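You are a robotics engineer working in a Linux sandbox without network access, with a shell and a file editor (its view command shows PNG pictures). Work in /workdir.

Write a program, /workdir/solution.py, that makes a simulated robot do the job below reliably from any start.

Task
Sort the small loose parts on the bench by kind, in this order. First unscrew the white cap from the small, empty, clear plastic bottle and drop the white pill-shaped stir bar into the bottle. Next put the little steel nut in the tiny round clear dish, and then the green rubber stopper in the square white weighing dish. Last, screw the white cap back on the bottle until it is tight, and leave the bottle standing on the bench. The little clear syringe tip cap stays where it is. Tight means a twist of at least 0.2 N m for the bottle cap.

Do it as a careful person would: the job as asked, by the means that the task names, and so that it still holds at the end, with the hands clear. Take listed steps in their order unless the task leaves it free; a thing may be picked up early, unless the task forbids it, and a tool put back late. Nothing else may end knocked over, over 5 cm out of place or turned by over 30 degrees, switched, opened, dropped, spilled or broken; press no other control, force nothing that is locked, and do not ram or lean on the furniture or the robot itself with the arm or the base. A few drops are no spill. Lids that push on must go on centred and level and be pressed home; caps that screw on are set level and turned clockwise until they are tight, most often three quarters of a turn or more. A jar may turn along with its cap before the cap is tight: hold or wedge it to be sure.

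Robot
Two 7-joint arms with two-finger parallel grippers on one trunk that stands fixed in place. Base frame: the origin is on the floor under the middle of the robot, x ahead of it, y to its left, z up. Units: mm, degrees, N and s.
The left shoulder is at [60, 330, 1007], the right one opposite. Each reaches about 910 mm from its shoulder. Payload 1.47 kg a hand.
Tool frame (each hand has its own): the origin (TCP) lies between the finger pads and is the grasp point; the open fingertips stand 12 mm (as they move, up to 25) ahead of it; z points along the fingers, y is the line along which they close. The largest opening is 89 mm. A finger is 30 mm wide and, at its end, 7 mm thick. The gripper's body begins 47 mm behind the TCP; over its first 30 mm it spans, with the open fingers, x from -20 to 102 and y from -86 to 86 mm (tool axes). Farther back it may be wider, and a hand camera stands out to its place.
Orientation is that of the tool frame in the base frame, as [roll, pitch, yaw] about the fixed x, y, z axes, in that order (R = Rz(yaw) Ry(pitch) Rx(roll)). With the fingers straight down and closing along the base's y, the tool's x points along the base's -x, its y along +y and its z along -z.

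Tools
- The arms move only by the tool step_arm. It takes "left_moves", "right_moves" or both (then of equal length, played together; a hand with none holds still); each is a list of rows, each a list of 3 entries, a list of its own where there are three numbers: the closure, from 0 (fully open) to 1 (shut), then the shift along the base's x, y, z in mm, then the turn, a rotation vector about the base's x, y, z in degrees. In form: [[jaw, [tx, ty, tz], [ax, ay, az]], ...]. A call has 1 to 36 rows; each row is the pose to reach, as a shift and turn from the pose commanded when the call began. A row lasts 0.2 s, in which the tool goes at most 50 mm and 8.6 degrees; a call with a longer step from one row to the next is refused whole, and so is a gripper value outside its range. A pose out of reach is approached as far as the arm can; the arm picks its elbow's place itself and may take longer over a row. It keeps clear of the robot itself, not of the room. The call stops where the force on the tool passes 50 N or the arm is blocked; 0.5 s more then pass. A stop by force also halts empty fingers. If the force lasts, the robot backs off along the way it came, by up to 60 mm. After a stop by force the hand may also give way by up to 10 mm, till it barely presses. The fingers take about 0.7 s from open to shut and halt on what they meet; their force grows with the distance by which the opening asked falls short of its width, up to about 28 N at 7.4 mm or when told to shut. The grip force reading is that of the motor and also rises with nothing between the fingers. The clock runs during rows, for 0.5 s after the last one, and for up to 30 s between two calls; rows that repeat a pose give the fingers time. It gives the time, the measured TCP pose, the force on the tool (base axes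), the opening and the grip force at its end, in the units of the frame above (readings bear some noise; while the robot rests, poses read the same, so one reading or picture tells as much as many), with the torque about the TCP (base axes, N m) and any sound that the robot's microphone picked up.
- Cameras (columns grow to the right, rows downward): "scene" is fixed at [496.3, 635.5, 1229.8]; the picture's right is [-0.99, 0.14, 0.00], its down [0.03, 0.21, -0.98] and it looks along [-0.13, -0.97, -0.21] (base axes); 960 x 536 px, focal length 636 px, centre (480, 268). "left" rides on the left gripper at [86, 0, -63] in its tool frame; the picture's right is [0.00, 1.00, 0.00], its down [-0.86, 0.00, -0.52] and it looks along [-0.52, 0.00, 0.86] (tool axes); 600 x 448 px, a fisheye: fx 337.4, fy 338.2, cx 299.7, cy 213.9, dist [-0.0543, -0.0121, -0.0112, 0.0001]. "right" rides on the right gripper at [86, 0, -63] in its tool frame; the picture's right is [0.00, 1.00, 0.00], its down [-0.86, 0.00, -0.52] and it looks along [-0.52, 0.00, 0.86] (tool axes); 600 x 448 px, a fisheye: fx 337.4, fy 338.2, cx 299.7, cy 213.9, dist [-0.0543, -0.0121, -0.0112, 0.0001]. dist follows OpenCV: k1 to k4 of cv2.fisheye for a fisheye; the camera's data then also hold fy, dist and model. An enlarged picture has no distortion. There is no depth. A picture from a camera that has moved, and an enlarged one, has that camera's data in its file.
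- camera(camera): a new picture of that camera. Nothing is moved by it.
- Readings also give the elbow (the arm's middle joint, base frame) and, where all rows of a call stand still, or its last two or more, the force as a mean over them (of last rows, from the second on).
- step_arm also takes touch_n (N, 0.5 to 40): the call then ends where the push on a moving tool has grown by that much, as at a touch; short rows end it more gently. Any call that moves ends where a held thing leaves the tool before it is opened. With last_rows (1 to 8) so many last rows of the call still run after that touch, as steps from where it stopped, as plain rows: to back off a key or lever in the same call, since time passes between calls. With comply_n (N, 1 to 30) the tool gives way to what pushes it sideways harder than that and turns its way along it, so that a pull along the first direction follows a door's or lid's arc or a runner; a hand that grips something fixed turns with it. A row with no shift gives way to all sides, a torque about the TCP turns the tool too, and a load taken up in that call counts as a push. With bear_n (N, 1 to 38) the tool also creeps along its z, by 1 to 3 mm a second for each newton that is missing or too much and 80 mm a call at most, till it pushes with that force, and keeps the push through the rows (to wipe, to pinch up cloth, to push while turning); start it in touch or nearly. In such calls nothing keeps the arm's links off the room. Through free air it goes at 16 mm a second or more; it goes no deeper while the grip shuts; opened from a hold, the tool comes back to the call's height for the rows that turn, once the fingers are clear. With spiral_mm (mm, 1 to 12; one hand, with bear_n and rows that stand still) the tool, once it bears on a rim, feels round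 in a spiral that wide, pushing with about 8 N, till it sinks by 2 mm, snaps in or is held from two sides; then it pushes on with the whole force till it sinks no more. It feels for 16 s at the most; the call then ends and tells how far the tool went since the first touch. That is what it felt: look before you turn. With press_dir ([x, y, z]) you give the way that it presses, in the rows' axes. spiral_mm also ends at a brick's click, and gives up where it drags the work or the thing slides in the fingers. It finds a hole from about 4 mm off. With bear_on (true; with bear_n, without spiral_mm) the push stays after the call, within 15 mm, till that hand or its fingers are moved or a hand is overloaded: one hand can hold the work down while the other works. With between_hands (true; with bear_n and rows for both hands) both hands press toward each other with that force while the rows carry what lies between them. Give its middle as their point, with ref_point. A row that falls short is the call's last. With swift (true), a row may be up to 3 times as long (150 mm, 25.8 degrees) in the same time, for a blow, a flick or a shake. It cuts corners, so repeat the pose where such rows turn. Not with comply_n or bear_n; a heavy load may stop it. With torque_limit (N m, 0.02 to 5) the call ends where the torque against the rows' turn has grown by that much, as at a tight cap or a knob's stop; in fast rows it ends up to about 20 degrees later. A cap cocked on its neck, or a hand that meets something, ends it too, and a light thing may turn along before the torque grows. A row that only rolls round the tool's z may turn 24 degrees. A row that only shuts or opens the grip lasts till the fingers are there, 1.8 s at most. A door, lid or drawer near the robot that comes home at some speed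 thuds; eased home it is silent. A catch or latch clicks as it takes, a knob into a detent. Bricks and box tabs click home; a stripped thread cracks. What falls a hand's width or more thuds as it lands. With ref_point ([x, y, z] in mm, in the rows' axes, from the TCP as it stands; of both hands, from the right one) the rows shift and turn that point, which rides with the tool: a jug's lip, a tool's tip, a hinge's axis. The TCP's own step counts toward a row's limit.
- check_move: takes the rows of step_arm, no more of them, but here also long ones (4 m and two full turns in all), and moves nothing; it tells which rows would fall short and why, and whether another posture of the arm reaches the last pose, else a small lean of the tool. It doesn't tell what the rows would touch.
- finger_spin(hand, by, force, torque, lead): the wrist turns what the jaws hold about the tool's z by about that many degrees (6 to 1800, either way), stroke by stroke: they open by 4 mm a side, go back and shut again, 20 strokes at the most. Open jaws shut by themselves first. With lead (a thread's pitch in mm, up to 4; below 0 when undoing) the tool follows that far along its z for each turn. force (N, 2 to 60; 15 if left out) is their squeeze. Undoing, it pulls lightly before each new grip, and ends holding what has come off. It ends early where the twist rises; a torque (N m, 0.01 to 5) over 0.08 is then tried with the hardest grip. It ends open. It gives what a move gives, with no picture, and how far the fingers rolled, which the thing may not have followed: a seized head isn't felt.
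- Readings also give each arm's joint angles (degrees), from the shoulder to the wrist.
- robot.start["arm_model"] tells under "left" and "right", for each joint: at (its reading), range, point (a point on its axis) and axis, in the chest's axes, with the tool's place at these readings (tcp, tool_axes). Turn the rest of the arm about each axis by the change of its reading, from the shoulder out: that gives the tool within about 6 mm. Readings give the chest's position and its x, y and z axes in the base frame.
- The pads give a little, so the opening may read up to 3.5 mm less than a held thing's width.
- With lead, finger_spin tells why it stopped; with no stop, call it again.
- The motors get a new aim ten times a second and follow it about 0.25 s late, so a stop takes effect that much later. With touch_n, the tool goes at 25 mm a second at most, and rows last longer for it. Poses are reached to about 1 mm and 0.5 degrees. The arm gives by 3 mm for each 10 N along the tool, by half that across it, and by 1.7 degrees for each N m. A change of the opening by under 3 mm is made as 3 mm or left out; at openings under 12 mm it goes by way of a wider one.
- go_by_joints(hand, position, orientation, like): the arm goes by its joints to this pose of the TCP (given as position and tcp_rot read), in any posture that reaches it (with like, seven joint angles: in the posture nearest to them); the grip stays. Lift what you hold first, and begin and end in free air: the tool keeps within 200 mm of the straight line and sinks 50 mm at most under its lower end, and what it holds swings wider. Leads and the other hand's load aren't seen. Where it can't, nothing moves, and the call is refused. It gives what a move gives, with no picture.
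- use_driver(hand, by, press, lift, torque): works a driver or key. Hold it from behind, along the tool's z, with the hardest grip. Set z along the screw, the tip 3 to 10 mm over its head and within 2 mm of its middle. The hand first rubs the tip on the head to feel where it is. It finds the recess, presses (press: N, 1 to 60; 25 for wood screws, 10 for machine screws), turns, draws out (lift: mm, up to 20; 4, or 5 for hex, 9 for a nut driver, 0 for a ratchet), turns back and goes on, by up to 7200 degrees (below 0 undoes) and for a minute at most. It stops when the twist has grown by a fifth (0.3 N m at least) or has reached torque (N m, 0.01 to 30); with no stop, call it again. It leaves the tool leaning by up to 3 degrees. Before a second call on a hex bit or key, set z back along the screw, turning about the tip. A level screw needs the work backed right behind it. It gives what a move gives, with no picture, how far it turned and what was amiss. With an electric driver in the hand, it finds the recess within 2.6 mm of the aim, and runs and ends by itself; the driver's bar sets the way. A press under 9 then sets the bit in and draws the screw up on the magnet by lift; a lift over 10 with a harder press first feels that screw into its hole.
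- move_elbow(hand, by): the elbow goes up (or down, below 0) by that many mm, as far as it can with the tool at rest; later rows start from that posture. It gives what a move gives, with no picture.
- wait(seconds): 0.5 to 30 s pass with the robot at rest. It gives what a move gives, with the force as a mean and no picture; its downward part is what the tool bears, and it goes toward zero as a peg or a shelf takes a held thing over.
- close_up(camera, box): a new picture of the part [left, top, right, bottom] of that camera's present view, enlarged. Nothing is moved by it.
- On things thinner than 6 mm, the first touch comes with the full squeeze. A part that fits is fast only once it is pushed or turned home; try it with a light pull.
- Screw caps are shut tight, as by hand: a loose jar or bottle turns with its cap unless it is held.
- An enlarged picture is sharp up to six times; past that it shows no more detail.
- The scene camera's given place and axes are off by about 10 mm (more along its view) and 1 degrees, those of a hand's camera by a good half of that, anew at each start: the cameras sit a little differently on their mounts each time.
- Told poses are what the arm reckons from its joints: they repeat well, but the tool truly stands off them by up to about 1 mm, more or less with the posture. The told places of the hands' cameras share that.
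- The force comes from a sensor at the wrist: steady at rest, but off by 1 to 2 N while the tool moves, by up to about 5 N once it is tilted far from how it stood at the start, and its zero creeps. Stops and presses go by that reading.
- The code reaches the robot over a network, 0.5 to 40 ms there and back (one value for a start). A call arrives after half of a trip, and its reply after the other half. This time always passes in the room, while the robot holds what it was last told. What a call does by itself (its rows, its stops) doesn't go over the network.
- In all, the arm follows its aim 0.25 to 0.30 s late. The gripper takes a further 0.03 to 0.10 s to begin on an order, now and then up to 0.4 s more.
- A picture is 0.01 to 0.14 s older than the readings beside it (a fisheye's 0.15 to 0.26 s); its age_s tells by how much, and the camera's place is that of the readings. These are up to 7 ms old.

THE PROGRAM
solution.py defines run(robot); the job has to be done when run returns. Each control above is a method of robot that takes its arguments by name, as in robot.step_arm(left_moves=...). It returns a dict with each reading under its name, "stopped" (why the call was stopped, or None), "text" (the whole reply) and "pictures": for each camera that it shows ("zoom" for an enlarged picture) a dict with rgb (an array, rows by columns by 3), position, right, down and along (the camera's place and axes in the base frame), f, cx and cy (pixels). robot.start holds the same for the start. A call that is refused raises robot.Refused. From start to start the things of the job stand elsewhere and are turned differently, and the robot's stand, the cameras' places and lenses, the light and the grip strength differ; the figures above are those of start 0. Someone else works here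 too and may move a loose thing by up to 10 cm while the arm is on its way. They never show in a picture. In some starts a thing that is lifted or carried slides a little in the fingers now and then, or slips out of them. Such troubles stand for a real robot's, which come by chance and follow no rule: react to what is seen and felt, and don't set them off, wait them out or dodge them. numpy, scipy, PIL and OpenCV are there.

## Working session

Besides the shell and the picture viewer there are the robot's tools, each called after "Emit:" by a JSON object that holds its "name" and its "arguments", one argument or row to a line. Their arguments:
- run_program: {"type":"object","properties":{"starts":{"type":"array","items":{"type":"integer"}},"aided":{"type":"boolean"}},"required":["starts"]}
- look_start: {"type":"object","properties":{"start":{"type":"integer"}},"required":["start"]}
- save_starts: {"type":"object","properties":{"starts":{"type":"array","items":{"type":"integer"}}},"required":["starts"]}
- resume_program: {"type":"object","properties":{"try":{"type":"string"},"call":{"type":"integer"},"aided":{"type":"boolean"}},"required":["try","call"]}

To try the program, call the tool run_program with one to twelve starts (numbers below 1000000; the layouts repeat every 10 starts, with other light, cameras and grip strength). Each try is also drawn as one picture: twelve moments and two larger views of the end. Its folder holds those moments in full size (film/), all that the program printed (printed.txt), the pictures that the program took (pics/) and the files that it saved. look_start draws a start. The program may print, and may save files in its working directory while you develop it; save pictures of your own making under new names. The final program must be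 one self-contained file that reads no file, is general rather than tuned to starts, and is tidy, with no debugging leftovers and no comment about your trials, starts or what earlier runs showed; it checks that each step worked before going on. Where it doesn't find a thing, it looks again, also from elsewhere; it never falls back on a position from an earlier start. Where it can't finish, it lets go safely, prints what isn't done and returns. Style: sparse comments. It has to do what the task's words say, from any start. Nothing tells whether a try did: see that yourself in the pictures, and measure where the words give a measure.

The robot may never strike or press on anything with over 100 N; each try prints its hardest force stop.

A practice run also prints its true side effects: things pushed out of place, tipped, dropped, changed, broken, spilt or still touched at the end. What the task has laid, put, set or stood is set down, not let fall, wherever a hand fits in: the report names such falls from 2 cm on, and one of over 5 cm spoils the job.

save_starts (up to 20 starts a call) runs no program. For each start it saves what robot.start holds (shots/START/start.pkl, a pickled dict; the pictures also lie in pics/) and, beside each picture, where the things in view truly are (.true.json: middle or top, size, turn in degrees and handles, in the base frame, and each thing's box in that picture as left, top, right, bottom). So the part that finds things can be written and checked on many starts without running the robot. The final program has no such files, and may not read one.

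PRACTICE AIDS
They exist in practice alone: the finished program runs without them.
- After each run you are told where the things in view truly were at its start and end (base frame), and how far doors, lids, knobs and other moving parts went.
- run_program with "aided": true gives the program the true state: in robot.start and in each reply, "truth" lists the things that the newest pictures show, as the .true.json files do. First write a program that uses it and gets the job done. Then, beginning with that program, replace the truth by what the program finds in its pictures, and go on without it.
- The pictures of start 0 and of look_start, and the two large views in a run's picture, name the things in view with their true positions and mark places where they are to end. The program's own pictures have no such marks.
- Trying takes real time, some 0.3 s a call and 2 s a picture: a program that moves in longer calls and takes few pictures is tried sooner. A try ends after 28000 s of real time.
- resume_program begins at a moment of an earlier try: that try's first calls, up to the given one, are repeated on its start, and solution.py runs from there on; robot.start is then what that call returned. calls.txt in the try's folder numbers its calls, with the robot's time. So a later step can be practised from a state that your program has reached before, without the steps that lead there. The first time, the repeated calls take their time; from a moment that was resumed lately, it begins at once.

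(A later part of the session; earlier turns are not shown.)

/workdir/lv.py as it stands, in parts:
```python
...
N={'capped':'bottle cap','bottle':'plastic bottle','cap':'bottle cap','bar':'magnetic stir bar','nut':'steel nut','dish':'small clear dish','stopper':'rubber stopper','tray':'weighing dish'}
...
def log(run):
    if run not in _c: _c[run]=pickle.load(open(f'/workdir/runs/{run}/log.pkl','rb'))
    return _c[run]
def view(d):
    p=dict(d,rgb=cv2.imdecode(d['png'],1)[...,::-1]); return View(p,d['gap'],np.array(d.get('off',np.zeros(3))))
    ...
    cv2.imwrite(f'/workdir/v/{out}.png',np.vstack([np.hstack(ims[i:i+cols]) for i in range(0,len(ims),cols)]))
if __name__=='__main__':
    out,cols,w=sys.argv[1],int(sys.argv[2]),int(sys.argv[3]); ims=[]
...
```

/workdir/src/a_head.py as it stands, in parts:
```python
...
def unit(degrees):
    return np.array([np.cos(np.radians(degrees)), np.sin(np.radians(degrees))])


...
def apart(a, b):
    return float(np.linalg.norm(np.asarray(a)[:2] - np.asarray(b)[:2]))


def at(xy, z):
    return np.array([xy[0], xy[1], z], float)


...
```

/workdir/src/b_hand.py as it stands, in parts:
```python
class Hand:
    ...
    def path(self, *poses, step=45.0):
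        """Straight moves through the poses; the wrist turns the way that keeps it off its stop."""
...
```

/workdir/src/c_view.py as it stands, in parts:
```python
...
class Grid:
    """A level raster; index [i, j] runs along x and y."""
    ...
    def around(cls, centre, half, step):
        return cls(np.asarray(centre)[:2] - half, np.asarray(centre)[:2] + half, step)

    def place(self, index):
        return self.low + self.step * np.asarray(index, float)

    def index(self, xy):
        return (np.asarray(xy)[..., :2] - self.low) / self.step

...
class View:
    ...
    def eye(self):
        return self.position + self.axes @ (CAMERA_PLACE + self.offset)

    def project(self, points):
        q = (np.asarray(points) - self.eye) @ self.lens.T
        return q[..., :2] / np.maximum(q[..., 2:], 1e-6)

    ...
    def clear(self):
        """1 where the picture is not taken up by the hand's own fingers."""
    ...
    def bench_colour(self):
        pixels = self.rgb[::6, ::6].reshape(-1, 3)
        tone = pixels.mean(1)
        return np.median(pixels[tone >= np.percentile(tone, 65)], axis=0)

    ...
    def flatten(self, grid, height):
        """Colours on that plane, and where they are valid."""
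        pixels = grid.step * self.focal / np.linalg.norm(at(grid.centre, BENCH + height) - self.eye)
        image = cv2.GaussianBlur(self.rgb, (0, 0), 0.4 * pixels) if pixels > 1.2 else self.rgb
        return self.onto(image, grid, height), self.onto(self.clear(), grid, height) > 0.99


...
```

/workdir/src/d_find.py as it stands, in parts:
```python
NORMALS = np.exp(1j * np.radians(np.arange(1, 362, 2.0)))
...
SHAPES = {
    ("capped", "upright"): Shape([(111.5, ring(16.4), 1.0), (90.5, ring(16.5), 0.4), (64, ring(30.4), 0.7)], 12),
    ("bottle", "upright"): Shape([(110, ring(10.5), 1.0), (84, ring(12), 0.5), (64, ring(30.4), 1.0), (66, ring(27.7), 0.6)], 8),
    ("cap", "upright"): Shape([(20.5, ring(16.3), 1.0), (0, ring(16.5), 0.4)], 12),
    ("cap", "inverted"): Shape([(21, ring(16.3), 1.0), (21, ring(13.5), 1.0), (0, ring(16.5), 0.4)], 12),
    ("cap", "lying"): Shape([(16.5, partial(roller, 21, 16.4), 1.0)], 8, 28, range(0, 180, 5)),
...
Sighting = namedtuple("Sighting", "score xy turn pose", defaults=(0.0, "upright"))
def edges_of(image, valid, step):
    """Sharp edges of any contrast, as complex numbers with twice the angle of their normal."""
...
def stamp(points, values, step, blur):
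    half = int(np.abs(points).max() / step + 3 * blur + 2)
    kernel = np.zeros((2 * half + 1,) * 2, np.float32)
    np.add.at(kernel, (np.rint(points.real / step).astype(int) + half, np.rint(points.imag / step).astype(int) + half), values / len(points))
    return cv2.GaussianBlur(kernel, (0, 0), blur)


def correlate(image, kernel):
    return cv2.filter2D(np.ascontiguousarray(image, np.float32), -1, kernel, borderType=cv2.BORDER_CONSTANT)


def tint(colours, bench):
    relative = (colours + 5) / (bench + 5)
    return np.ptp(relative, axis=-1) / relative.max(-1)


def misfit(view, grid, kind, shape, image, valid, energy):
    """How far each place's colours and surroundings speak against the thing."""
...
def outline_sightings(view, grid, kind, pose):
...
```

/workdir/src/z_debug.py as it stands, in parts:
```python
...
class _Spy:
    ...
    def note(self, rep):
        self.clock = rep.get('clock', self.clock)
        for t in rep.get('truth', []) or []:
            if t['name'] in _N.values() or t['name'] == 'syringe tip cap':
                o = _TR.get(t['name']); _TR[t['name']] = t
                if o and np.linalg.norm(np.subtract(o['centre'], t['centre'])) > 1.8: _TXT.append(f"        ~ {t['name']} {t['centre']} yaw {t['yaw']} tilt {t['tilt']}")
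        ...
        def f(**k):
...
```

```bash
cd /workdir && grep -n "slipped" -B10 -A1 runs/015_start113/trace.txt | cut -c1-200; grep -n "^[a-z]\|^  #" runs/015_start114/trace.txt | cut -c1-110 | sed -n 1,60p; grep -n "^  #" runs/015_start109/trace.txt | sed -n 12,40p | cut -c1-100
```

```text
92-  #19 sight(l,nut) half 30 -> moved 0.0 score 0.49 [535.1 408.3] upright turn 0 err [-0.9  0.3]
93-    91 t156.7 st l [535.1, 408.6, 963.3] az150 ln20 g25.9 F[-0.1, -0.1, -0.2] Tz0.01   
94-    92 t159.0 st l [534.6, 409.1, 928.7] az150 ln20 g25.9 F[-0.6, -0.2, 0.7] Tz0.01 {'touch_n': 2} stopped in row 1 (left hand): the force on the tool changed by as much as was asked; the commanded
95-    93 t159.7 st l [534.6, 409.2, 928.7] az150 ln20 g25.9 F[-0.5, -0.3, 0.3] Tz0.01   
96-    94 t161.1 st l [534.7, 408.5, 929.0] az150 ln20 g12.2 F[-0.3, -0.3, 0.3] Tz0.01   
97-set_down(l,dish)
98-    95 t165.3 st l [592.7, 201.8, 1084.6] az43 ln7 g12.2 F[0.1, 0.0, 0.1] Tz0.0   
99-        ~ steel nut [601.0, 205.0, 1059.0] yaw -44.0 tilt 22
100-    96 t167.2 st l [615.9, 106.8, 1083.5] az-7 ln11 g0.0 F[-0.3, 0.0, 0.0] Tz0.0  stopped in row 7 (left hand): the held thing left the tool; the commanded pose is now the measured one ['heard: th
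101-        ~ steel nut [643.0, 31.0, 906.0] yaw -158.0 tilt 33
102:!!! the nut slipped out
103-recover()
1:survey()
11:unscrew()
12:take_cap_off()
13:hold_bottle(capped)
18:  #12 sight(l,capped) half 40 -> moved 2.5 score 0.54 [ 549.7 -162.4] upright turn 0 err [ 1.7 -0.4]
22:over_bottle(capped)
24:  #13 sight(r,capped) half 12 -> moved 2.3 score 0.45 [ 549.1 -160.2] upright turn 0 err [0.1 0.8]
52:set_down(r)
65:drop_bar()
66:pick(l,bar)
68:  #14 sight(l,bar) half 110 -> moved 3.9 score 0.55 [724.3  56.3] lying turn 100 err [2.3 0.3]
70:  #15 sight(l,bar) half 30 -> moved 1.1 score 0.63 [723.5  55.5] lying turn 100 err [ 1.5 -0.5]
78:  #16 sight(l,bottle) half 50 -> moved 1.4 score 0.60 [ 550.1 -161.2] upright turn 0 err [1.1 0.8]
86:put(nut,dish)
87:pick(l,nut)
89:  #18 sight(l,nut) half 110 -> moved 1.2 score 0.56 [533.   55.3] upright turn 0 err [1.  1.3]
91:  #19 sight(l,nut) half 30 -> moved 0.9 score 0.46 [533.4  54.5] upright turn 0 err [1.4 0.5]
96:set_down(l,dish)
99:  #20 sight(l,dish) half 110 -> moved 2.1 score 0.68 [600.8  65.4] upright turn 0 err [1.8 1.4]
102:  #21 sight(l,dish) half 30 -> moved 0.9 score 0.57 [601.2  64.6] upright turn 0 err [2.2 0.6]
110:  #22 sight(l,nut) half 45 -> moved 2.8 score 0.62 [599.   66.4] upright turn 0 err [-1.   1.4]
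111:put(stopper,tray)
112:pick(r,stopper)
115:  #23 sight(r,stopper) half 110 -> moved 1.5 score 0.68 [509.6 129.2] upright turn 0 err [-0.4  1.2]
117:  #24 sight(r,stopper) half 110 -> moved 0.2 score 0.68 [509.7 129.4] upright turn 0 err [-0.3  1.4]
119:  #25 sight(r,stopper) half 30 -> moved 0.7 score 0.71 [509.5 130.2] upright turn 0 err [-0.5  2.2]
123:set_down(r,tray)
126:  #26 sight(r,tray) half 110 -> moved 1.4 score 0.92 [685.4 -72.3] upright turn 36 err [-0.6  0.7]
129:  #27 sight(r,tray) half 30 -> moved 0.9 score 0.62 [684.6 -71.7] upright turn 36 err [-1.4  1.3]
136:  #28 sight(r,stopper) half 45 -> moved 4.0 score 0.72 [688. -74.] upright turn 0 err [ 1. -1.]
137:screw_on()
138:seat_cap()
139:hold_bottle(bottle)
144:  #29 sight(l,bottle) half 40 -> moved 1.0 score 0.49 [ 550.3 -162.2] upright turn 0 err [ 1.3 -0.2]
148:pick(r,cap)
150:  #30 sight(r,cap) half 110 -> moved 0.9 score 0.63 [ 514.8 -309.1] upright turn 0 err [-0.2  0.9]
152:  #31 sight(r,cap) half 30 -> moved 0.6 score 0.55 [ 514.6 -308.5] upright turn 0 err [-0.4  1.5]
161:set_down(r)
171:pick(r,cap)
173:  #32 sight(r,cap) half 110 -> moved 0.5 score 0.67 [ 514.1 -300.1] upright turn 0 err [0.1 1.9]
175:  #33 sight(r,cap) half 30 -> moved 0.3 score 0.60 [ 514.3 -299.9] upright turn 0 err [0.3 2.1]
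179:hold_bottle(bottle)
185:  #34 sight(l,bottle) half 40 -> moved 0.6 score 0.49 [ 550.9 -162. ] upright turn 0 err [ 1.9 -0. ]
189:over_bottle(bottle)
192:  #35 sight(r,bottle) half 12 -> moved 2.3 score 0.38 [ 549.1 -160.6] upright turn 0 err [-0.9  1.4]
226:tighten()
239:  #36 sight(r,capped) half 40 -> moved 1.4 score 0.65 [ 550.5 -160.4] upright turn 0 err [0.5 0.6]
240:let_go_safely()
242:real 578
131:  #24 sight(l,nut) half 60 -> NONE
133:  #25 sight(l,nut) half 190 -> NONE
135:  #26 sight(l,nut) half 150 -> NONE
138:  #27 sight(l,nut) half 150 -> NONE
140:  #28 sight(l,nut) half 60 -> NONE
143:  #29 sight(r,nut) half 60 -> NONE
153:  #36 sight(l,nut) half 60 -> NONE
156:  #37 sight(r,nut) half 60 -> NONE
158:  #38 sight(r,nut) half 60 -> NONE
160:  #39 sight(r,nut) half 60 -> NONE
180:  #56 sight(l,nut) half 60 -> NONE
183:  #57 sight(r,nut) half 60 -> NONE
185:  #58 sight(r,nut) half 60 -> NONE
188:  #59 sight(l,nut) half 60 -> NONE
```

```bash
cd /workdir && python3 lv.py a 3 500 015_109:25,26,27,30,32,34 && python3 - <<'E'
from lv import *
L=log('015_start109')['views']
for i,d in enumerate(L[24:],24):
    v=view(d); print(i,d['h'],d['tag'],v.eye.round(), v.project(np.array([678,128,905.])).round(), v.rgb.shape)
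E
```

```text
24 left sight [ 534.  104. 1186.] [-101. -217.] (600, 600, 3)
25 left sight [ 534.  103. 1246.] [187. 191.] (600, 600, 3)
26 left sight [ 532.   97. 1186.] [498. 233.] (600, 600, 3)
27 left sight [ 540.  101. 1186.] [153. 495.] (600, 600, 3)
28 left sight [ 538.  183. 1186.] [ 341. -361.] (600, 600, 3)
29 right sight [ 470. -488. 1173.] [-2486.   411.] (600, 600, 3)
30 left search [ 571.  350. 1292.] [596. 145.] (600, 600, 3)
31 right search [ 572.  -71. 1294.] [ 34. 145.] (600, 600, 3)
32 left search [ 606.  210. 1292.] [408. 193.] (600, 600, 3)
33 right search [ 607. -211. 1294.] [-147.  193.] (600, 600, 3)
34 left search [ 571.   70. 1293.] [220. 145.] (600, 600, 3)
35 right search [ 571. -351. 1294.] [-340.  143.] (600, 600, 3)
36 left sight [ 676.  130. 1186.] [297. 321.] (600, 600, 3)
37 right sight [ 700. -329. 1172.] [-1646.   388.] (600, 600, 3)
38 right sight [ 470. -490. 1173.] [-2502.   425.] (600, 600, 3)
39 right sight [ 464. -579. 1172.] [-2556.  1039.] (600, 600, 3)
40 left search [ 531.  440. 1203.] [858.  22.] (600, 600, 3)
41 right search [ 532.   19. 1204.] [107.  26.] (600, 600, 3)
42 left search [ 531.  300. 1203.] [607.  22.] (600, 600, 3)
43 right search [ 532. -121. 1204.] [-143.   25.] (600, 600, 3)
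44 left search [ 531.  160. 1203.] [356.  23.] (600, 600, 3)
45 right search [ 532. -261. 1204.] [-393.   26.] (600, 600, 3)
46 left search [ 531.   20. 1202.] [104.  23.] (600, 600, 3)
47 right search [ 532. -401. 1204.] [-641.   26.] (600, 600, 3)
48 left search [ 671.   20. 1203.] [115. 279.] (600, 600, 3)
49 right search [ 672. -401. 1204.] [-591.  278.] (600, 600, 3)
50 left search [ 670.  160. 1203.] [353. 279.] (600, 600, 3)
51 right search [ 672. -261. 1204.] [-354.  278.] (600, 600, 3)
52 left search [ 670.  300. 1203.] [592. 278.] (600, 600, 3)
53 right search [ 671. -121. 1204.] [-120.  277.] (600, 600, 3)
54 left search [ 671.  440. 1203.] [829. 278.] (600, 600, 3)
55 right search [ 671.   19. 1204.] [117. 277.] (600, 600, 3)
56 left sight [ 676.  131. 1186.] [292. 316.] (600, 600, 3)
57 right sight [ 699. -327. 1172.] [-1648.   380.] (600, 600, 3)
58 right sight [ 488. -386. 1173.] [-2134.  -272.] (600, 600, 3)
59 left sight [ 810.  137. 1186.] [462. 896.] (600, 600, 3)
```

```bash
cd /workdir && python3 lv.py a 3 500 015_109:25,26,32,36,50,56
```

```text
(no output)
```

View /workdir/v/a.png

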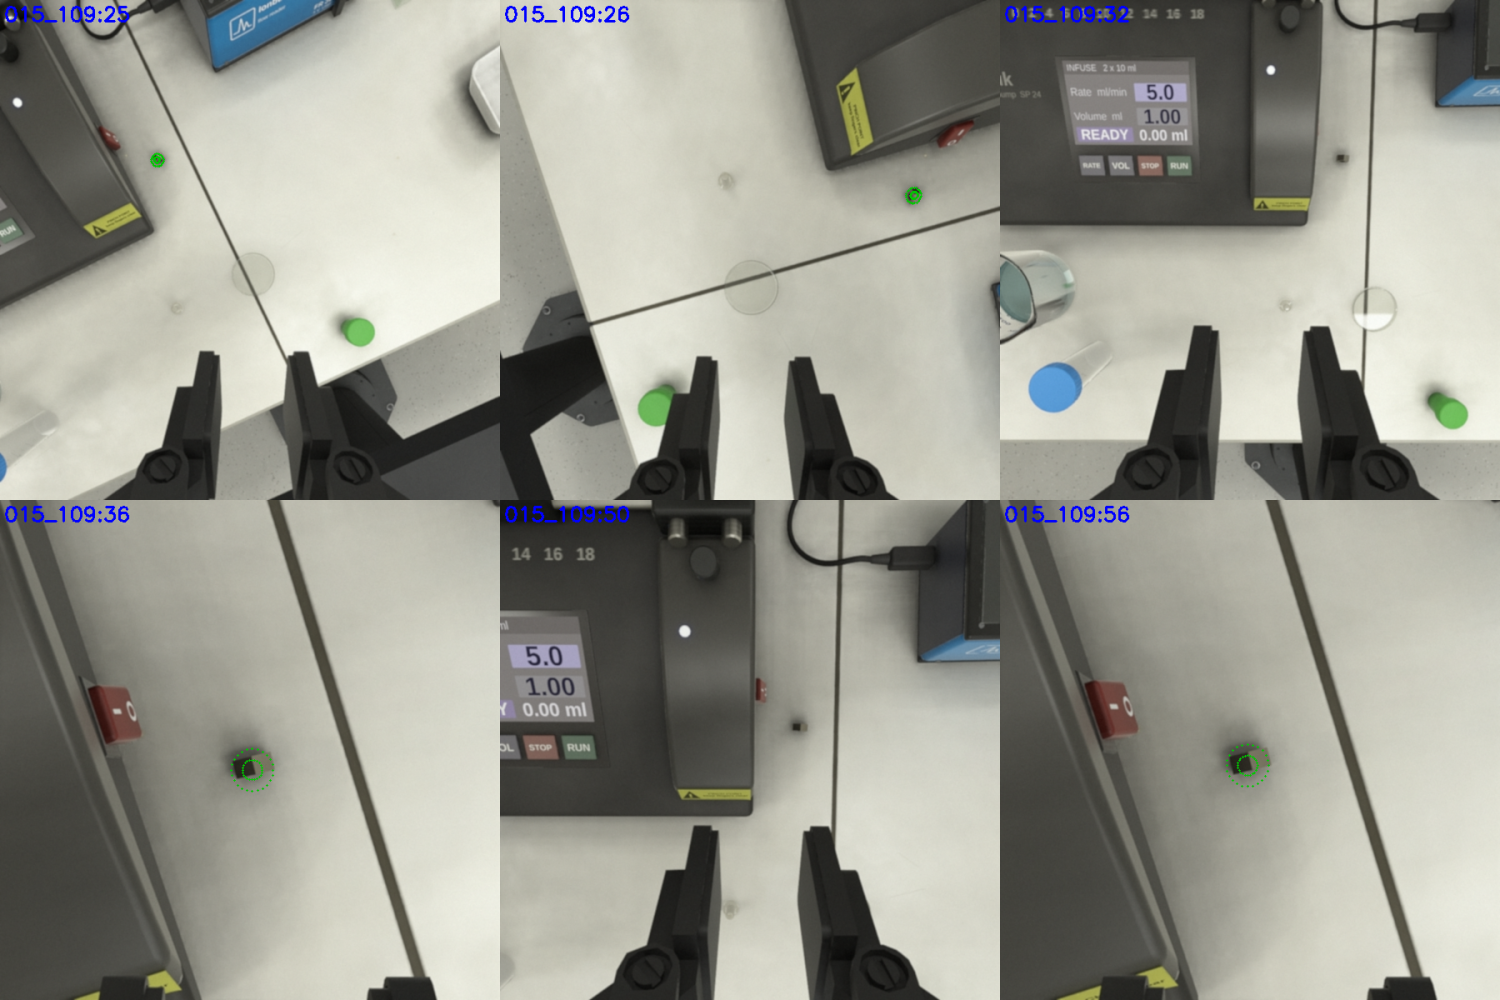

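```bash
cd /workdir && python3 - <<'E'
from lv import *
L=log('015_start109')['views']
for i in (25,26,27,30,31,32,34,36,44,48,50,56):
    d=L[i]; v=view(d)
    for st in (0.4,0.6):
        g=Grid.around([678,128],40,st)
        print(i,st,[(p[:3],round(s.score,2),s.xy.round(1).tolist(),s.turn) for p in ('upright','lying') for s in outline_sightings(v,g,'nut',p)],end=' ')
    print()
v=view(L[36]); print(v.bench_colour())
g=Grid.around([678,128],40,.4); im,val=v.flatten(g,5.5); e=edges_of(im,val,.4)
m=misfit(v,g,'nut',SHAPES['nut','lying'],im,val,e[1]); print(m[96:106:2,94:106:2].round(2))
E
sed -n 148,172p runs/015_start114/trace.txt | cut -c1-170
```

```text
25 0.4 [('upr', 0.36, [680.0, 127.6], np.float64(0.0)), ('lyi', 0.35, [643.6, 99.6], np.float64(90.0)), ('lyi', 0.38, [648.8, 162.4], np.float64(90.0)), ('lyi', 0.3, [669.2, 162.0], np.float64(90.0)), ('lyi', 0.27, [671.2, 99.2], np.float64(90.0)), ('lyi', 0.53, [678.0, 125.2], np.float64(0.0)), ('lyi', 0.3, [682.4, 162.4], np.float64(90.0)), ('lyi', 0.28, [696.8, 99.2], np.float64(90.0)), ('lyi', 0.37, [712.4, 99.2], np.float64(90.0))] 25 0.6 [('upr', 0.37, [680.0, 128.2], np.float64(0.0)), ('lyi', 0.26, [643.4, 99.4], np.float64(90.0)), ('lyi', 0.35, [648.8, 162.4], np.float64(90.0)), ('lyi', 0.6, [678.2, 125.2], np.float64(0.0)), ('lyi', 0.35, [683.6, 162.4], np.float64(90.0)), ('lyi', 0.2, [693.8, 99.4], np.float64(90.0)), ('lyi', 0.25, [712.4, 96.4], np.float64(90.0))] 
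26 0.4 [('upr', 0.3, [677.6, 127.2], np.float64(0.0)), ('lyi', 0.27, [643.6, 101.2], np.float64(90.0)), ('lyi', 0.21, [648.4, 164.4], np.float64(90.0)), ('lyi', 0.56, [676.0, 127.2], np.float64(0.0)), ('lyi', 0.24, [686.4, 101.2], np.float64(90.0)), ('lyi', 0.25, [696.4, 101.2], np.float64(90.0)), ('lyi', 0.32, [712.4, 101.2], np.float64(90.0))] 26 0.6 [('upr', 0.35, [677.0, 127.0], np.float64(0.0)), ('lyi', 0.29, [643.4, 101.2], np.float64(90.0)), ('lyi', 0.2, [648.2, 164.2], np.float64(90.0)), ('lyi', 0.6, [676.4, 127.0], np.float64(0.0)), ('lyi', 0.23, [690.2, 101.2], np.float64(90.0)), ('lyi', 0.32, [711.8, 101.2], np.float64(90.0))] 
27 0.4 [('upr', 0.29, [677.2, 127.2], np.float64(0.0)), ('lyi', 0.29, [643.6, 98.8], np.float64(90.0)), ('lyi', 0.55, [675.2, 124.4], np.float64(0.0)), ('lyi', 0.23, [689.2, 98.4], np.float64(90.0)), ('lyi', 0.29, [712.4, 98.4], np.float64(90.0))] 27 0.6 [('upr', 0.34, [677.6, 127.6], np.float64(0.0)), ('lyi', 0.28, [644.0, 98.8], np.float64(90.0)), ('lyi', 0.18, [669.8, 98.8], np.float64(90.0)), ('lyi', 0.59, [675.2, 124.6], np.float64(0.0)), ('lyi', 0.19, [693.2, 98.8], np.float64(90.0)), ('lyi', 0.27, [711.8, 95.8], np.float64(90.0))] 
30 0.4 [('lyi', 0.2, [656.0, 143.6], np.float64(90.0))] 30 0.6 [('lyi', 0.17, [653.6, 143.8], np.float64(75.0))] 
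31 0.4 [('upr', 0.17, [680.0, 134.8], np.float64(0.0)), ('lyi', 0.4, [678.4, 127.2], np.float64(0.0))] 31 0.6 [('upr', 0.2, [680.0, 135.4], np.float64(0.0)), ('lyi', 0.43, [678.2, 127.0], np.float64(0.0))] 
32 0.4 [('upr', 0.37, [680.8, 125.2], np.float64(0.0)), ('lyi', 0.19, [649.2, 158.8], np.float64(165.0)), ('lyi', 0.62, [680.4, 125.6], np.float64(0.0)), ('lyi', 0.16, [712.8, 100.4], np.float64(90.0)), ('lyi', 0.19, [712.8, 149.6], np.float64(90.0))] 32 0.6 [('upr', 0.33, [681.2, 125.2], np.float64(0.0)), ('lyi', 0.18, [642.8, 102.4], np.float64(90.0)), ('lyi', 0.18, [648.8, 158.8], np.float64(0.0)), ('lyi', 0.69, [680.0, 125.8], np.float64(0.0)), ('lyi', 0.18, [713.0, 101.8], np.float64(90.0))] 
34 0.4 [('upr', 0.27, [681.2, 126.0], np.float64(0.0)), ('lyi', 0.23, [643.2, 96.8], np.float64(90.0)), ('lyi', 0.21, [654.8, 159.6], np.float64(90.0)), ('lyi', 0.2, [665.6, 160.0], np.float64(90.0)), ('lyi', 0.51, [680.0, 122.4], np.float64(0.0)), ('lyi', 0.17, [712.8, 96.4], np.float64(90.0))] 34 0.6 [('upr', 0.34, [681.8, 125.8], np.float64(0.0)), ('lyi', 0.19, [643.4, 97.0], np.float64(90.0)), ('lyi', 0.21, [647.6, 160.0], np.float64(90.0)), ('lyi', 0.24, [663.2, 160.0], np.float64(90.0)), ('lyi', 0.5, [680.0, 122.8], np.float64(0.0)), ('lyi', 0.19, [712.4, 96.4], np.float64(90.0))] 
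36 0.4 [('upr', 0.34, [678.4, 126.4], np.float64(0.0)), ('lyi', 0.34, [643.2, 100.8], np.float64(90.0)), ('lyi', 0.32, [643.2, 162.8], np.float64(90.0)), ('lyi', 0.26, [662.8, 100.8], np.float64(90.0)), ('lyi', 0.37, [678.4, 126.4], np.float64(0.0)), ('lyi', 0.33, [712.8, 100.4], np.float64(90.0))] 36 0.6 [('upr', 0.39, [678.2, 126.4], np.float64(0.0)), ('lyi', 0.24, [643.4, 100.6], np.float64(90.0)), ('lyi', 0.29, [643.4, 162.4], np.float64(90.0)), ('lyi', 0.43, [678.2, 126.4], np.float64(0.0)), ('lyi', 0.17, [680.0, 100.6], np.float64(90.0)), ('lyi', 0.18, [681.2, 162.4], np.float64(90.0)), ('lyi', 0.26, [712.4, 100.6], np.float64(90.0))] 
44 0.4 [('upr', 0.33, [679.6, 124.0], np.float64(0.0)), ('lyi', 0.3, [643.6, 100.4], np.float64(90.0)), ('lyi', 0.18, [664.4, 159.6], np.float64(90.0)), ('lyi', 0.46, [678.4, 124.4], np.float64(165.0)), ('lyi', 0.25, [681.6, 97.6], np.float64(90.0)), ('lyi', 0.18, [681.6, 157.6], np.float64(75.0))] 44 0.6 [('upr', 0.28, [678.8, 124.0], np.float64(0.0)), ('lyi', 0.3, [644.0, 100.6], np.float64(90.0)), ('lyi', 0.2, [663.2, 97.6], np.float64(90.0)), ('lyi', 0.17, [663.2, 159.4], np.float64(90.0)), ('lyi', 0.5, [677.6, 124.6], np.float64(0.0)), ('lyi', 0.24, [681.2, 100.0], np.float64(90.0)), ('lyi', 0.16, [681.2, 157.6], np.float64(75.0))] 
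48 0.4 [('upr', 0.22, [682.0, 122.8], np.float64(0.0)), ('lyi', 0.47, [682.0, 122.8], np.float64(0.0))] 48 0.6 [('upr', 0.23, [681.8, 125.2], np.float64(0.0)), ('lyi', 0.45, [681.8, 122.2], np.float64(0.0))] 
50 0.4 [('upr', 0.31, [681.6, 124.4], np.float64(0.0)), ('lyi', 0.25, [643.2, 100.8], np.float64(90.0)), ('lyi', 0.23, [646.4, 162.0], np.float64(90.0)), ('lyi', 0.19, [660.0, 100.4], np.float64(90.0)), ('lyi', 0.18, [672.0, 100.4], np.float64(90.0)), ('lyi', 0.39, [681.6, 123.6], np.float64(0.0)), ('lyi', 0.17, [686.0, 100.4], np.float64(90.0)), ('lyi', 0.17, [696.4, 100.4], np.float64(90.0)), ('lyi', 0.28, [712.8, 97.6], np.float64(90.0))] 50 0.6 [('upr', 0.31, [681.8, 127.0], np.float64(0.0)), ('lyi', 0.26, [643.4, 100.6], np.float64(90.0)), ('lyi', 0.19, [645.8, 160.0], np.float64(90.0)), ('lyi', 0.17, [680.0, 100.6], np.float64(90.0)), ('lyi', 0.41, [681.8, 124.6], np.float64(0.0)), ('lyi', 0.17, [691.4, 100.6], np.float64(90.0)), ('lyi', 0.27, [712.4, 97.6], np.float64(90.0))] 
56 0.4 [('upr', 0.33, [678.0, 126.0], np.float64(0.0)), ('lyi', 0.33, [643.2, 100.4], np.float64(90.0)), ('lyi', 0.31, [648.4, 162.4], np.float64(90.0)), ('lyi', 0.26, [668.0, 100.4], np.float64(90.0)), ('lyi', 0.36, [678.0, 126.0], np.float64(0.0)), ('lyi', 0.32, [712.8, 100.0], np.float64(90.0))] 56 0.6 [('upr', 0.36, [678.2, 125.8], np.float64(0.0)), ('lyi', 0.25, [643.4, 100.6], np.float64(90.0)), ('lyi', 0.28, [643.4, 162.4], np.float64(90.0)), ('lyi', 0.15, [678.2, 100.6], np.float64(90.0)), ('lyi', 0.42, [678.2, 126.4], np.float64(0.0)), ('lyi', 0.16, [680.6, 161.8], np.float64(90.0)), ('lyi', 0.25, [712.4, 100.0], np.float64(90.0))] 
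[210. 210. 196.]
[[0. 0. 0. 0. 0. 0.]
 [0. 0. 0. 0. 0. 0.]
 [0. 0. 0. 0. 0. 0.]
 [0. 0. 0. 0. 0. 0.]
 [0. 0. 0. 0. 0. 0.]]
pick(r,cap)
    139 t227.2 st r [515.0, -309.1, 1084.3] az90 ln0 g50.0 F[0.6, 0.3, 0.3] Tz0.01   
  #30 sight(r,cap) half 110 -> moved 0.9 score 0.63 [ 514.8 -309.1] upright turn 0 err [-0.2  0.9]
    142 t231.0 st r [514.9, -310.3, 981.3] az90 ln4 g50.0 F[0.7, 0.1, 0.8] Tz0.0   
  #31 sight(r,cap) half 30 -> moved 0.6 score 0.55 [ 514.6 -308.5] upright turn 0 err [-0.4  1.5]
    145 t233.4 st r [514.7, -309.2, 967.0] az90 ln4 g50.0 F[0.3, -0.2, 0.4] Tz0.0   
    146 t235.3 st r [514.1, -309.6, 931.9] az90 ln4 g50.0 F[0.6, 0.3, 0.7] Tz0.01 {'touch_n': 3}  
    147 t236.7 st r [513.9, -309.6, 931.6] az90 ln4 g32.9 F[0.1, 0.1, 0.9] Tz0.0   
    148 t239.7 st r [329.7, -500.5, 1179.0] az90 ln0 g32.9 F[0.0, 0.1, 0.1] Tz0.01   
        ~ bottle cap [330.0, -502.0, 1158.0] yaw -158.0 tilt 3
    149 t241.0 st l [542.9, -159.6, 954.8] az-15 ln80 g88.3 F[5.8, -0.3, 1.8] Tz-0.17   
    150 t243.0 st l [543.1, -160.0, 1143.8] az-15 ln80 g88.3 F[5.6, -0.4, 1.7] Tz-0.14   
    151 t247.4 go l [400.2, 199.9, 1170.1] az-90 ln0 g88.3 F[0.1, -0.2, -0.2] Tz0.01   
set_down(r)
    152 t249.1 st l [379.5, 400.6, 1149.9] az-90 ln0 g88.3 F[0.0, 0.0, -0.1] Tz0.0   
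    153 t251.6 st r [515.0, -300.9, 1002.1] az90 ln4 g32.9 F[0.1, -0.4, 0.4] Tz0.01   
        ~ bottle cap [515.0, -301.0, 981.0] yaw -158.0 tilt 1
    154 t252.6 st r [514.7, -301.1, 949.9] az90 ln4 g32.9 F[0.4, -0.3, 0.6] Tz0.0   
        ~ bottle cap [515.0, -302.0, 929.0] yaw -158.0 tilt 1
    155 t254.3 st r [514.4, -301.0, 931.6] az90 ln4 g32.9 F[0.2, -0.3, 0.4] Tz0.01 {'touch_n': 2} stopped in row 1 (right hand): the force on the tool changed by as much 
        ~ bottle cap [514.0, -302.0, 911.0] yaw -158.0 tilt 0
    156 t255.4 st r [514.3, -301.0, 931.6] az90 ln4 g42.0 F[0.1, -0.4, 0.2] Tz0.01   
    157 t257.2 st r [514.2, -300.8, 996.6] az90 ln4 g42.0 F[0.2, -0.4, 0.2] Tz0.0   
pick(r,cap)
    158 t259.2 st r [515.2, -299.8, 1085.1] az100 ln0 g50.0 F[0.2, 0.0, 0.5] Tz0.0   
```

```bash
cd /workdir && cat > t9.py <<'E'
# blob detector for the nut on all logged views
from lv import *
import glob
def line(n,a):
    k=np.zeros((n,n),np.uint8); c=n//2; d=np.rint(c*unit(a)).astype(int); cv2.line(k,(c-d[0],c-d[1]),(c+d[0],c+d[1]),1); return k
def specks(view,grid):
    image,valid=view.flatten(grid,4); bench=view.bench_colour()
    grey=image.mean(2)/bench.mean(); n=int(26/grid.step)|1
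    ground=np.min([cv2.morphologyEx(grey,cv2.MORPH_CLOSE,line(n,a)) for a in range(0,180,15)],axis=0)
    dark=cv2.GaussianBlur((1-grey/np.maximum(ground,0.05))*valid,(0,0),2.5/grid.step)
    around=stamp(13*NORMALS,1,grid.step,1/grid.step)
    seen=np.maximum(correlate(valid,around),.1)
    out=correlate(grey*valid,around)/seen
    spread=np.sqrt(np.maximum(0,correlate(grey**2*valid,around)/seen-out**2))
    sc=1.5*dark-2*np.maximum(0,.6-out)-1.5*np.maximum(0,spread-.08)-3*np.maximum(0,tint(cv2.blur(image,(int(5/grid.step)|1,)*2),bench)-.3)-(1-cv2.blur(valid.astype(np.float32),(int(12/grid.step)|1,)*2))
    peaks=np.argwhere((sc==ndimage.maximum_filter(sc,int(16/grid.step)))&(sc>.1))
    return sorted([Sighting(float(sc[i,j]),grid.place((i,j))) for i,j in peaks],key=lambda s:-s.score)
if __name__=='__main__':
  TT=[];FF=[]
  for r in sorted(sum([glob.glob('runs/'+g) for g in sys.argv[1:]],[])):
    r=r[5:]; T=[];F=[]
    for i,d in enumerate(log(r)['views']):
        if d.get('name')=='nut' or (d['tag'] in('survey','search') and d['f']>550):
            v=view(d); t=d['truth'].get(N['nut']); 
            if not t: continue
            tz=t['centre']; t=np.array(tz[:2])
            g=Grid.around(d['exp'],d['half']+26,0.6) if d.get('name') else Grid.around(v.eye,250,.7)
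            S=[s for s in specks(v,g) if s.xy[0]>395]
            u=v.project(at(t,904)); vis=(u>8).all() and (u<592).all() and v.clear()[int(u[1]),int(u[0])]>0 and (np.abs(t-g.centre)<g.shape[0]*g.step/2-5).all()
            a=[s for s in S if apart(s.xy,t)<10]; o=[s for s in S if apart(s.xy,t)>=10]
            if vis: T.append(f"{i}:{a[0].score:.2f}/{apart(a[0].xy,t):.0f}" if a else f'{i}:MISS')
            if o: F.append((o[0].score,i,o[0].xy.round()))
    F.sort(key=lambda f:-f[0]); print(r[:3],r[9:],' '.join(T).replace(':0.',':.'),'|',' '.join(f'{i}:{s:.2f}{xy}' for s,i,xy in F[:2]))
E
python3 - <<'E'
import sys; sys.path.insert(0,'/workdir')
from lv import *
print([(d['tag'],round(d['f'])) for d in log('015_start106')['views'][:14]])
E
time python3 t9.py '015*' '014*'
```

```text
[('survey', 503), ('survey', 300), ('survey', 503), ('survey', 300), ('survey', 503), ('survey', 300), ('survey', 503), ('survey', 300), ('survey', 503), ('survey', 300), ('survey', 503), ('survey', 300), ('sight', 606), ('sight', 1102)]
014 101 12:.70/2 13:.68/2 16:.49/3 | 12:0.21[591. 228.]
014 102 12:.72/1 13:.71/1 16:.35/2 | 
014 103 12:.70/4 13:.74/2 16:.52/5 | 12:0.19[639. 346.]
014 104 12:.71/7 13:.64/6 16:.54/6 | 12:0.18[592. 178.]
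014 105 12:.69/1 13:.64/1 16:.57/2 | 
014 106  | 
014 107 12:.63/2 13:.79/3 16:.61/1 | 12:0.20[591. 130.]
014 108 12:.68/2 13:.71/2 | 12:0.15[619. 294.]
014 109 12:.74/2 13:.69/3 14:.68/2 15:.49/2 16:.47/2 17:.50/1 18:.50/3 25:.51/3 26:.50/3 43:.51/2 44:.51/3 | 46:0.70[807. -51.] 45:0.50[816. -19.]
015 106 18:.65/0 19:.67/1 22:.52/3 | 18:0.17[591. 130.]
015 108 18:.56/1 19:.64/6 22:.42/2 | 18:0.21[611. 287.]
015 109 18:.75/2 19:.67/2 20:.75/2 21:.62/2 22:.58/2 25:.67/2 26:.70/3 27:.65/1 36:.73/3 56:.74/3 | 59:0.30[836. 130.] 37:0.30[ 742. -311.]
015 110 18:.74/3 19:.77/3 22:.56/1 | 18:0.31[538. 126.]
015 111 18:.74/2 19:.68/2 22:.52/3 | 18:0.28[593. 228.]
015 112 18:.63/0 19:.84/1 22:.34/3 | 
015 113 18:.75/1 19:.62/1 20:.34/2 21:.43/1 22:.43/1 25:.53/1 | 21:0.32[592. 127.] 18:0.19[644. 353.]
015 114 18:.46/3 19:.61/5 22:.45/6 | 18:0.13[520. 125.]
real	0m5.808s
user	0m5.654s
sys	0m0.377s
```

```bash
cd /workdir && cat > t10.py <<'E'
from t9 import *
A=[];B=[];C=[]
for r in sorted(glob.glob('runs/01[345]*')):
    r=r[5:]
    for i,d in enumerate(log(r)['views']):
        if d.get('name')=='nut' or (d['tag'] in('survey','search') and d['f']>400):
            v=view(d); t=d['truth'].get(N['nut']); tc=log(r)['truth'].get('syringe tip cap')
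            if not t: continue
            g=Grid.around(d['exp'],d['half']+26,0.6) if d.get('name') else Grid.around(v.eye,250,.7)
            im,val=v.flatten(g,4); grey=cv2.GaussianBlur(im.mean(2),(0,0),.7/g.step)/v.bench_colour().mean(); mn=ndimage.minimum_filter(grey,int(9/g.step))
            for s in specks(v,g):
                e=(s.score,mn[tuple(np.rint(g.index(s.xy)).astype(int))],r,i,s.xy.round())
                if apart(s.xy,t['centre'])<12: A.append(e)
                elif apart(s.xy,tc['centre'])<14: B.append(e)
                elif s.xy[0]>tc['centre'][0]-145: C.append(e+(round(s.xy[0]-tc['centre'][0]+540),round(s.xy[1]-tc['centre'][1]+128)))
for n,L in (('nut',A),('tip',B),('other',C)):
    a=np.array([e[:2] for e in L]); print(n,len(L),np.percentile(a[:,0],[0,5,25,50,75,95,100]).round(2),np.percentile(a[:,1],[0,5,25,50,75,95,100]).round(2))
print([(round(e[0],2),round(e[1],2),e[2],e[3]) for e in sorted(B,key=lambda e:-e[0])[:6]])
print([(round(e[0],2),round(e[1],2),e[2],e[3]) for e in sorted(A,key=lambda e:e[0])[:8]])
from collections import Counter
print(Counter((e[5]//20*20,e[6]//20*20) for e in C if e[0]>.35).most_common(30))
E
time python3 t10.py
```

```text
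nut 135 [0.14 0.39 0.53 0.63 0.71 0.76 0.84] [0.1  0.17 0.25 0.31 0.35 0.51 0.64]
tip 107 [0.1  0.12 0.16 0.23 0.28 0.32 0.35] [0.58 0.69 0.71 0.74 0.76 0.79 0.87]
other 1309 [0.1  0.11 0.14 0.19 0.27 0.39 0.83] [0.03 0.16 0.22 0.37 0.61 0.73 0.91]
[(0.35, np.float32(0.78), '014_start109', 39), (0.34, np.float32(0.8), '015_start109', 52), (0.33, np.float32(0.71), '015_start114', 0), (0.33, np.float32(0.71), '014_start109', 29), (0.33, np.float32(0.7), '014_start107', 0), (0.33, np.float32(0.71), '015_start109', 42)]
[(0.14, np.float32(0.5), '014_start109', 21), (0.29, np.float32(0.24), '014_start109', 42), (0.34, np.float32(0.33), '015_start113', 20), (0.34, np.float32(0.36), '015_start112', 22), (0.35, np.float32(0.49), '014_start105', 0), (0.35, np.float32(0.43), '014_start102', 16), (0.39, np.float32(0.49), '014_start106', 2), (0.39, np.float32(0.48), '015_start106', 4)]
[((700, 220), 17), ((720, 220), 14), ((700, 200), 9), ((720, 200), 8), ((720, 240), 6), ((700, 240), 6), ((760, -360), 6), ((740, -360), 6), ((780, -80), 3), ((740, 240), 3), ((740, 200), 2), ((740, 220), 2), ((580, -80), 2), ((760, -100), 2), ((780, 60), 2), ((800, -80), 2), ((800, 60), 2), ((740, 260), 1), ((700, 180), 1), ((520, 320), 1), ((800, -60), 1), ((400, 60), 1), ((480, 200), 1), ((540, 320), 1), ((420, 180), 1), ((480, 100), 1), ((800, -120), 1), ((780, -420), 1), ((600, 420), 1)]
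real	0m43.810s
user	0m43.648s
sys	0m2.173s
```

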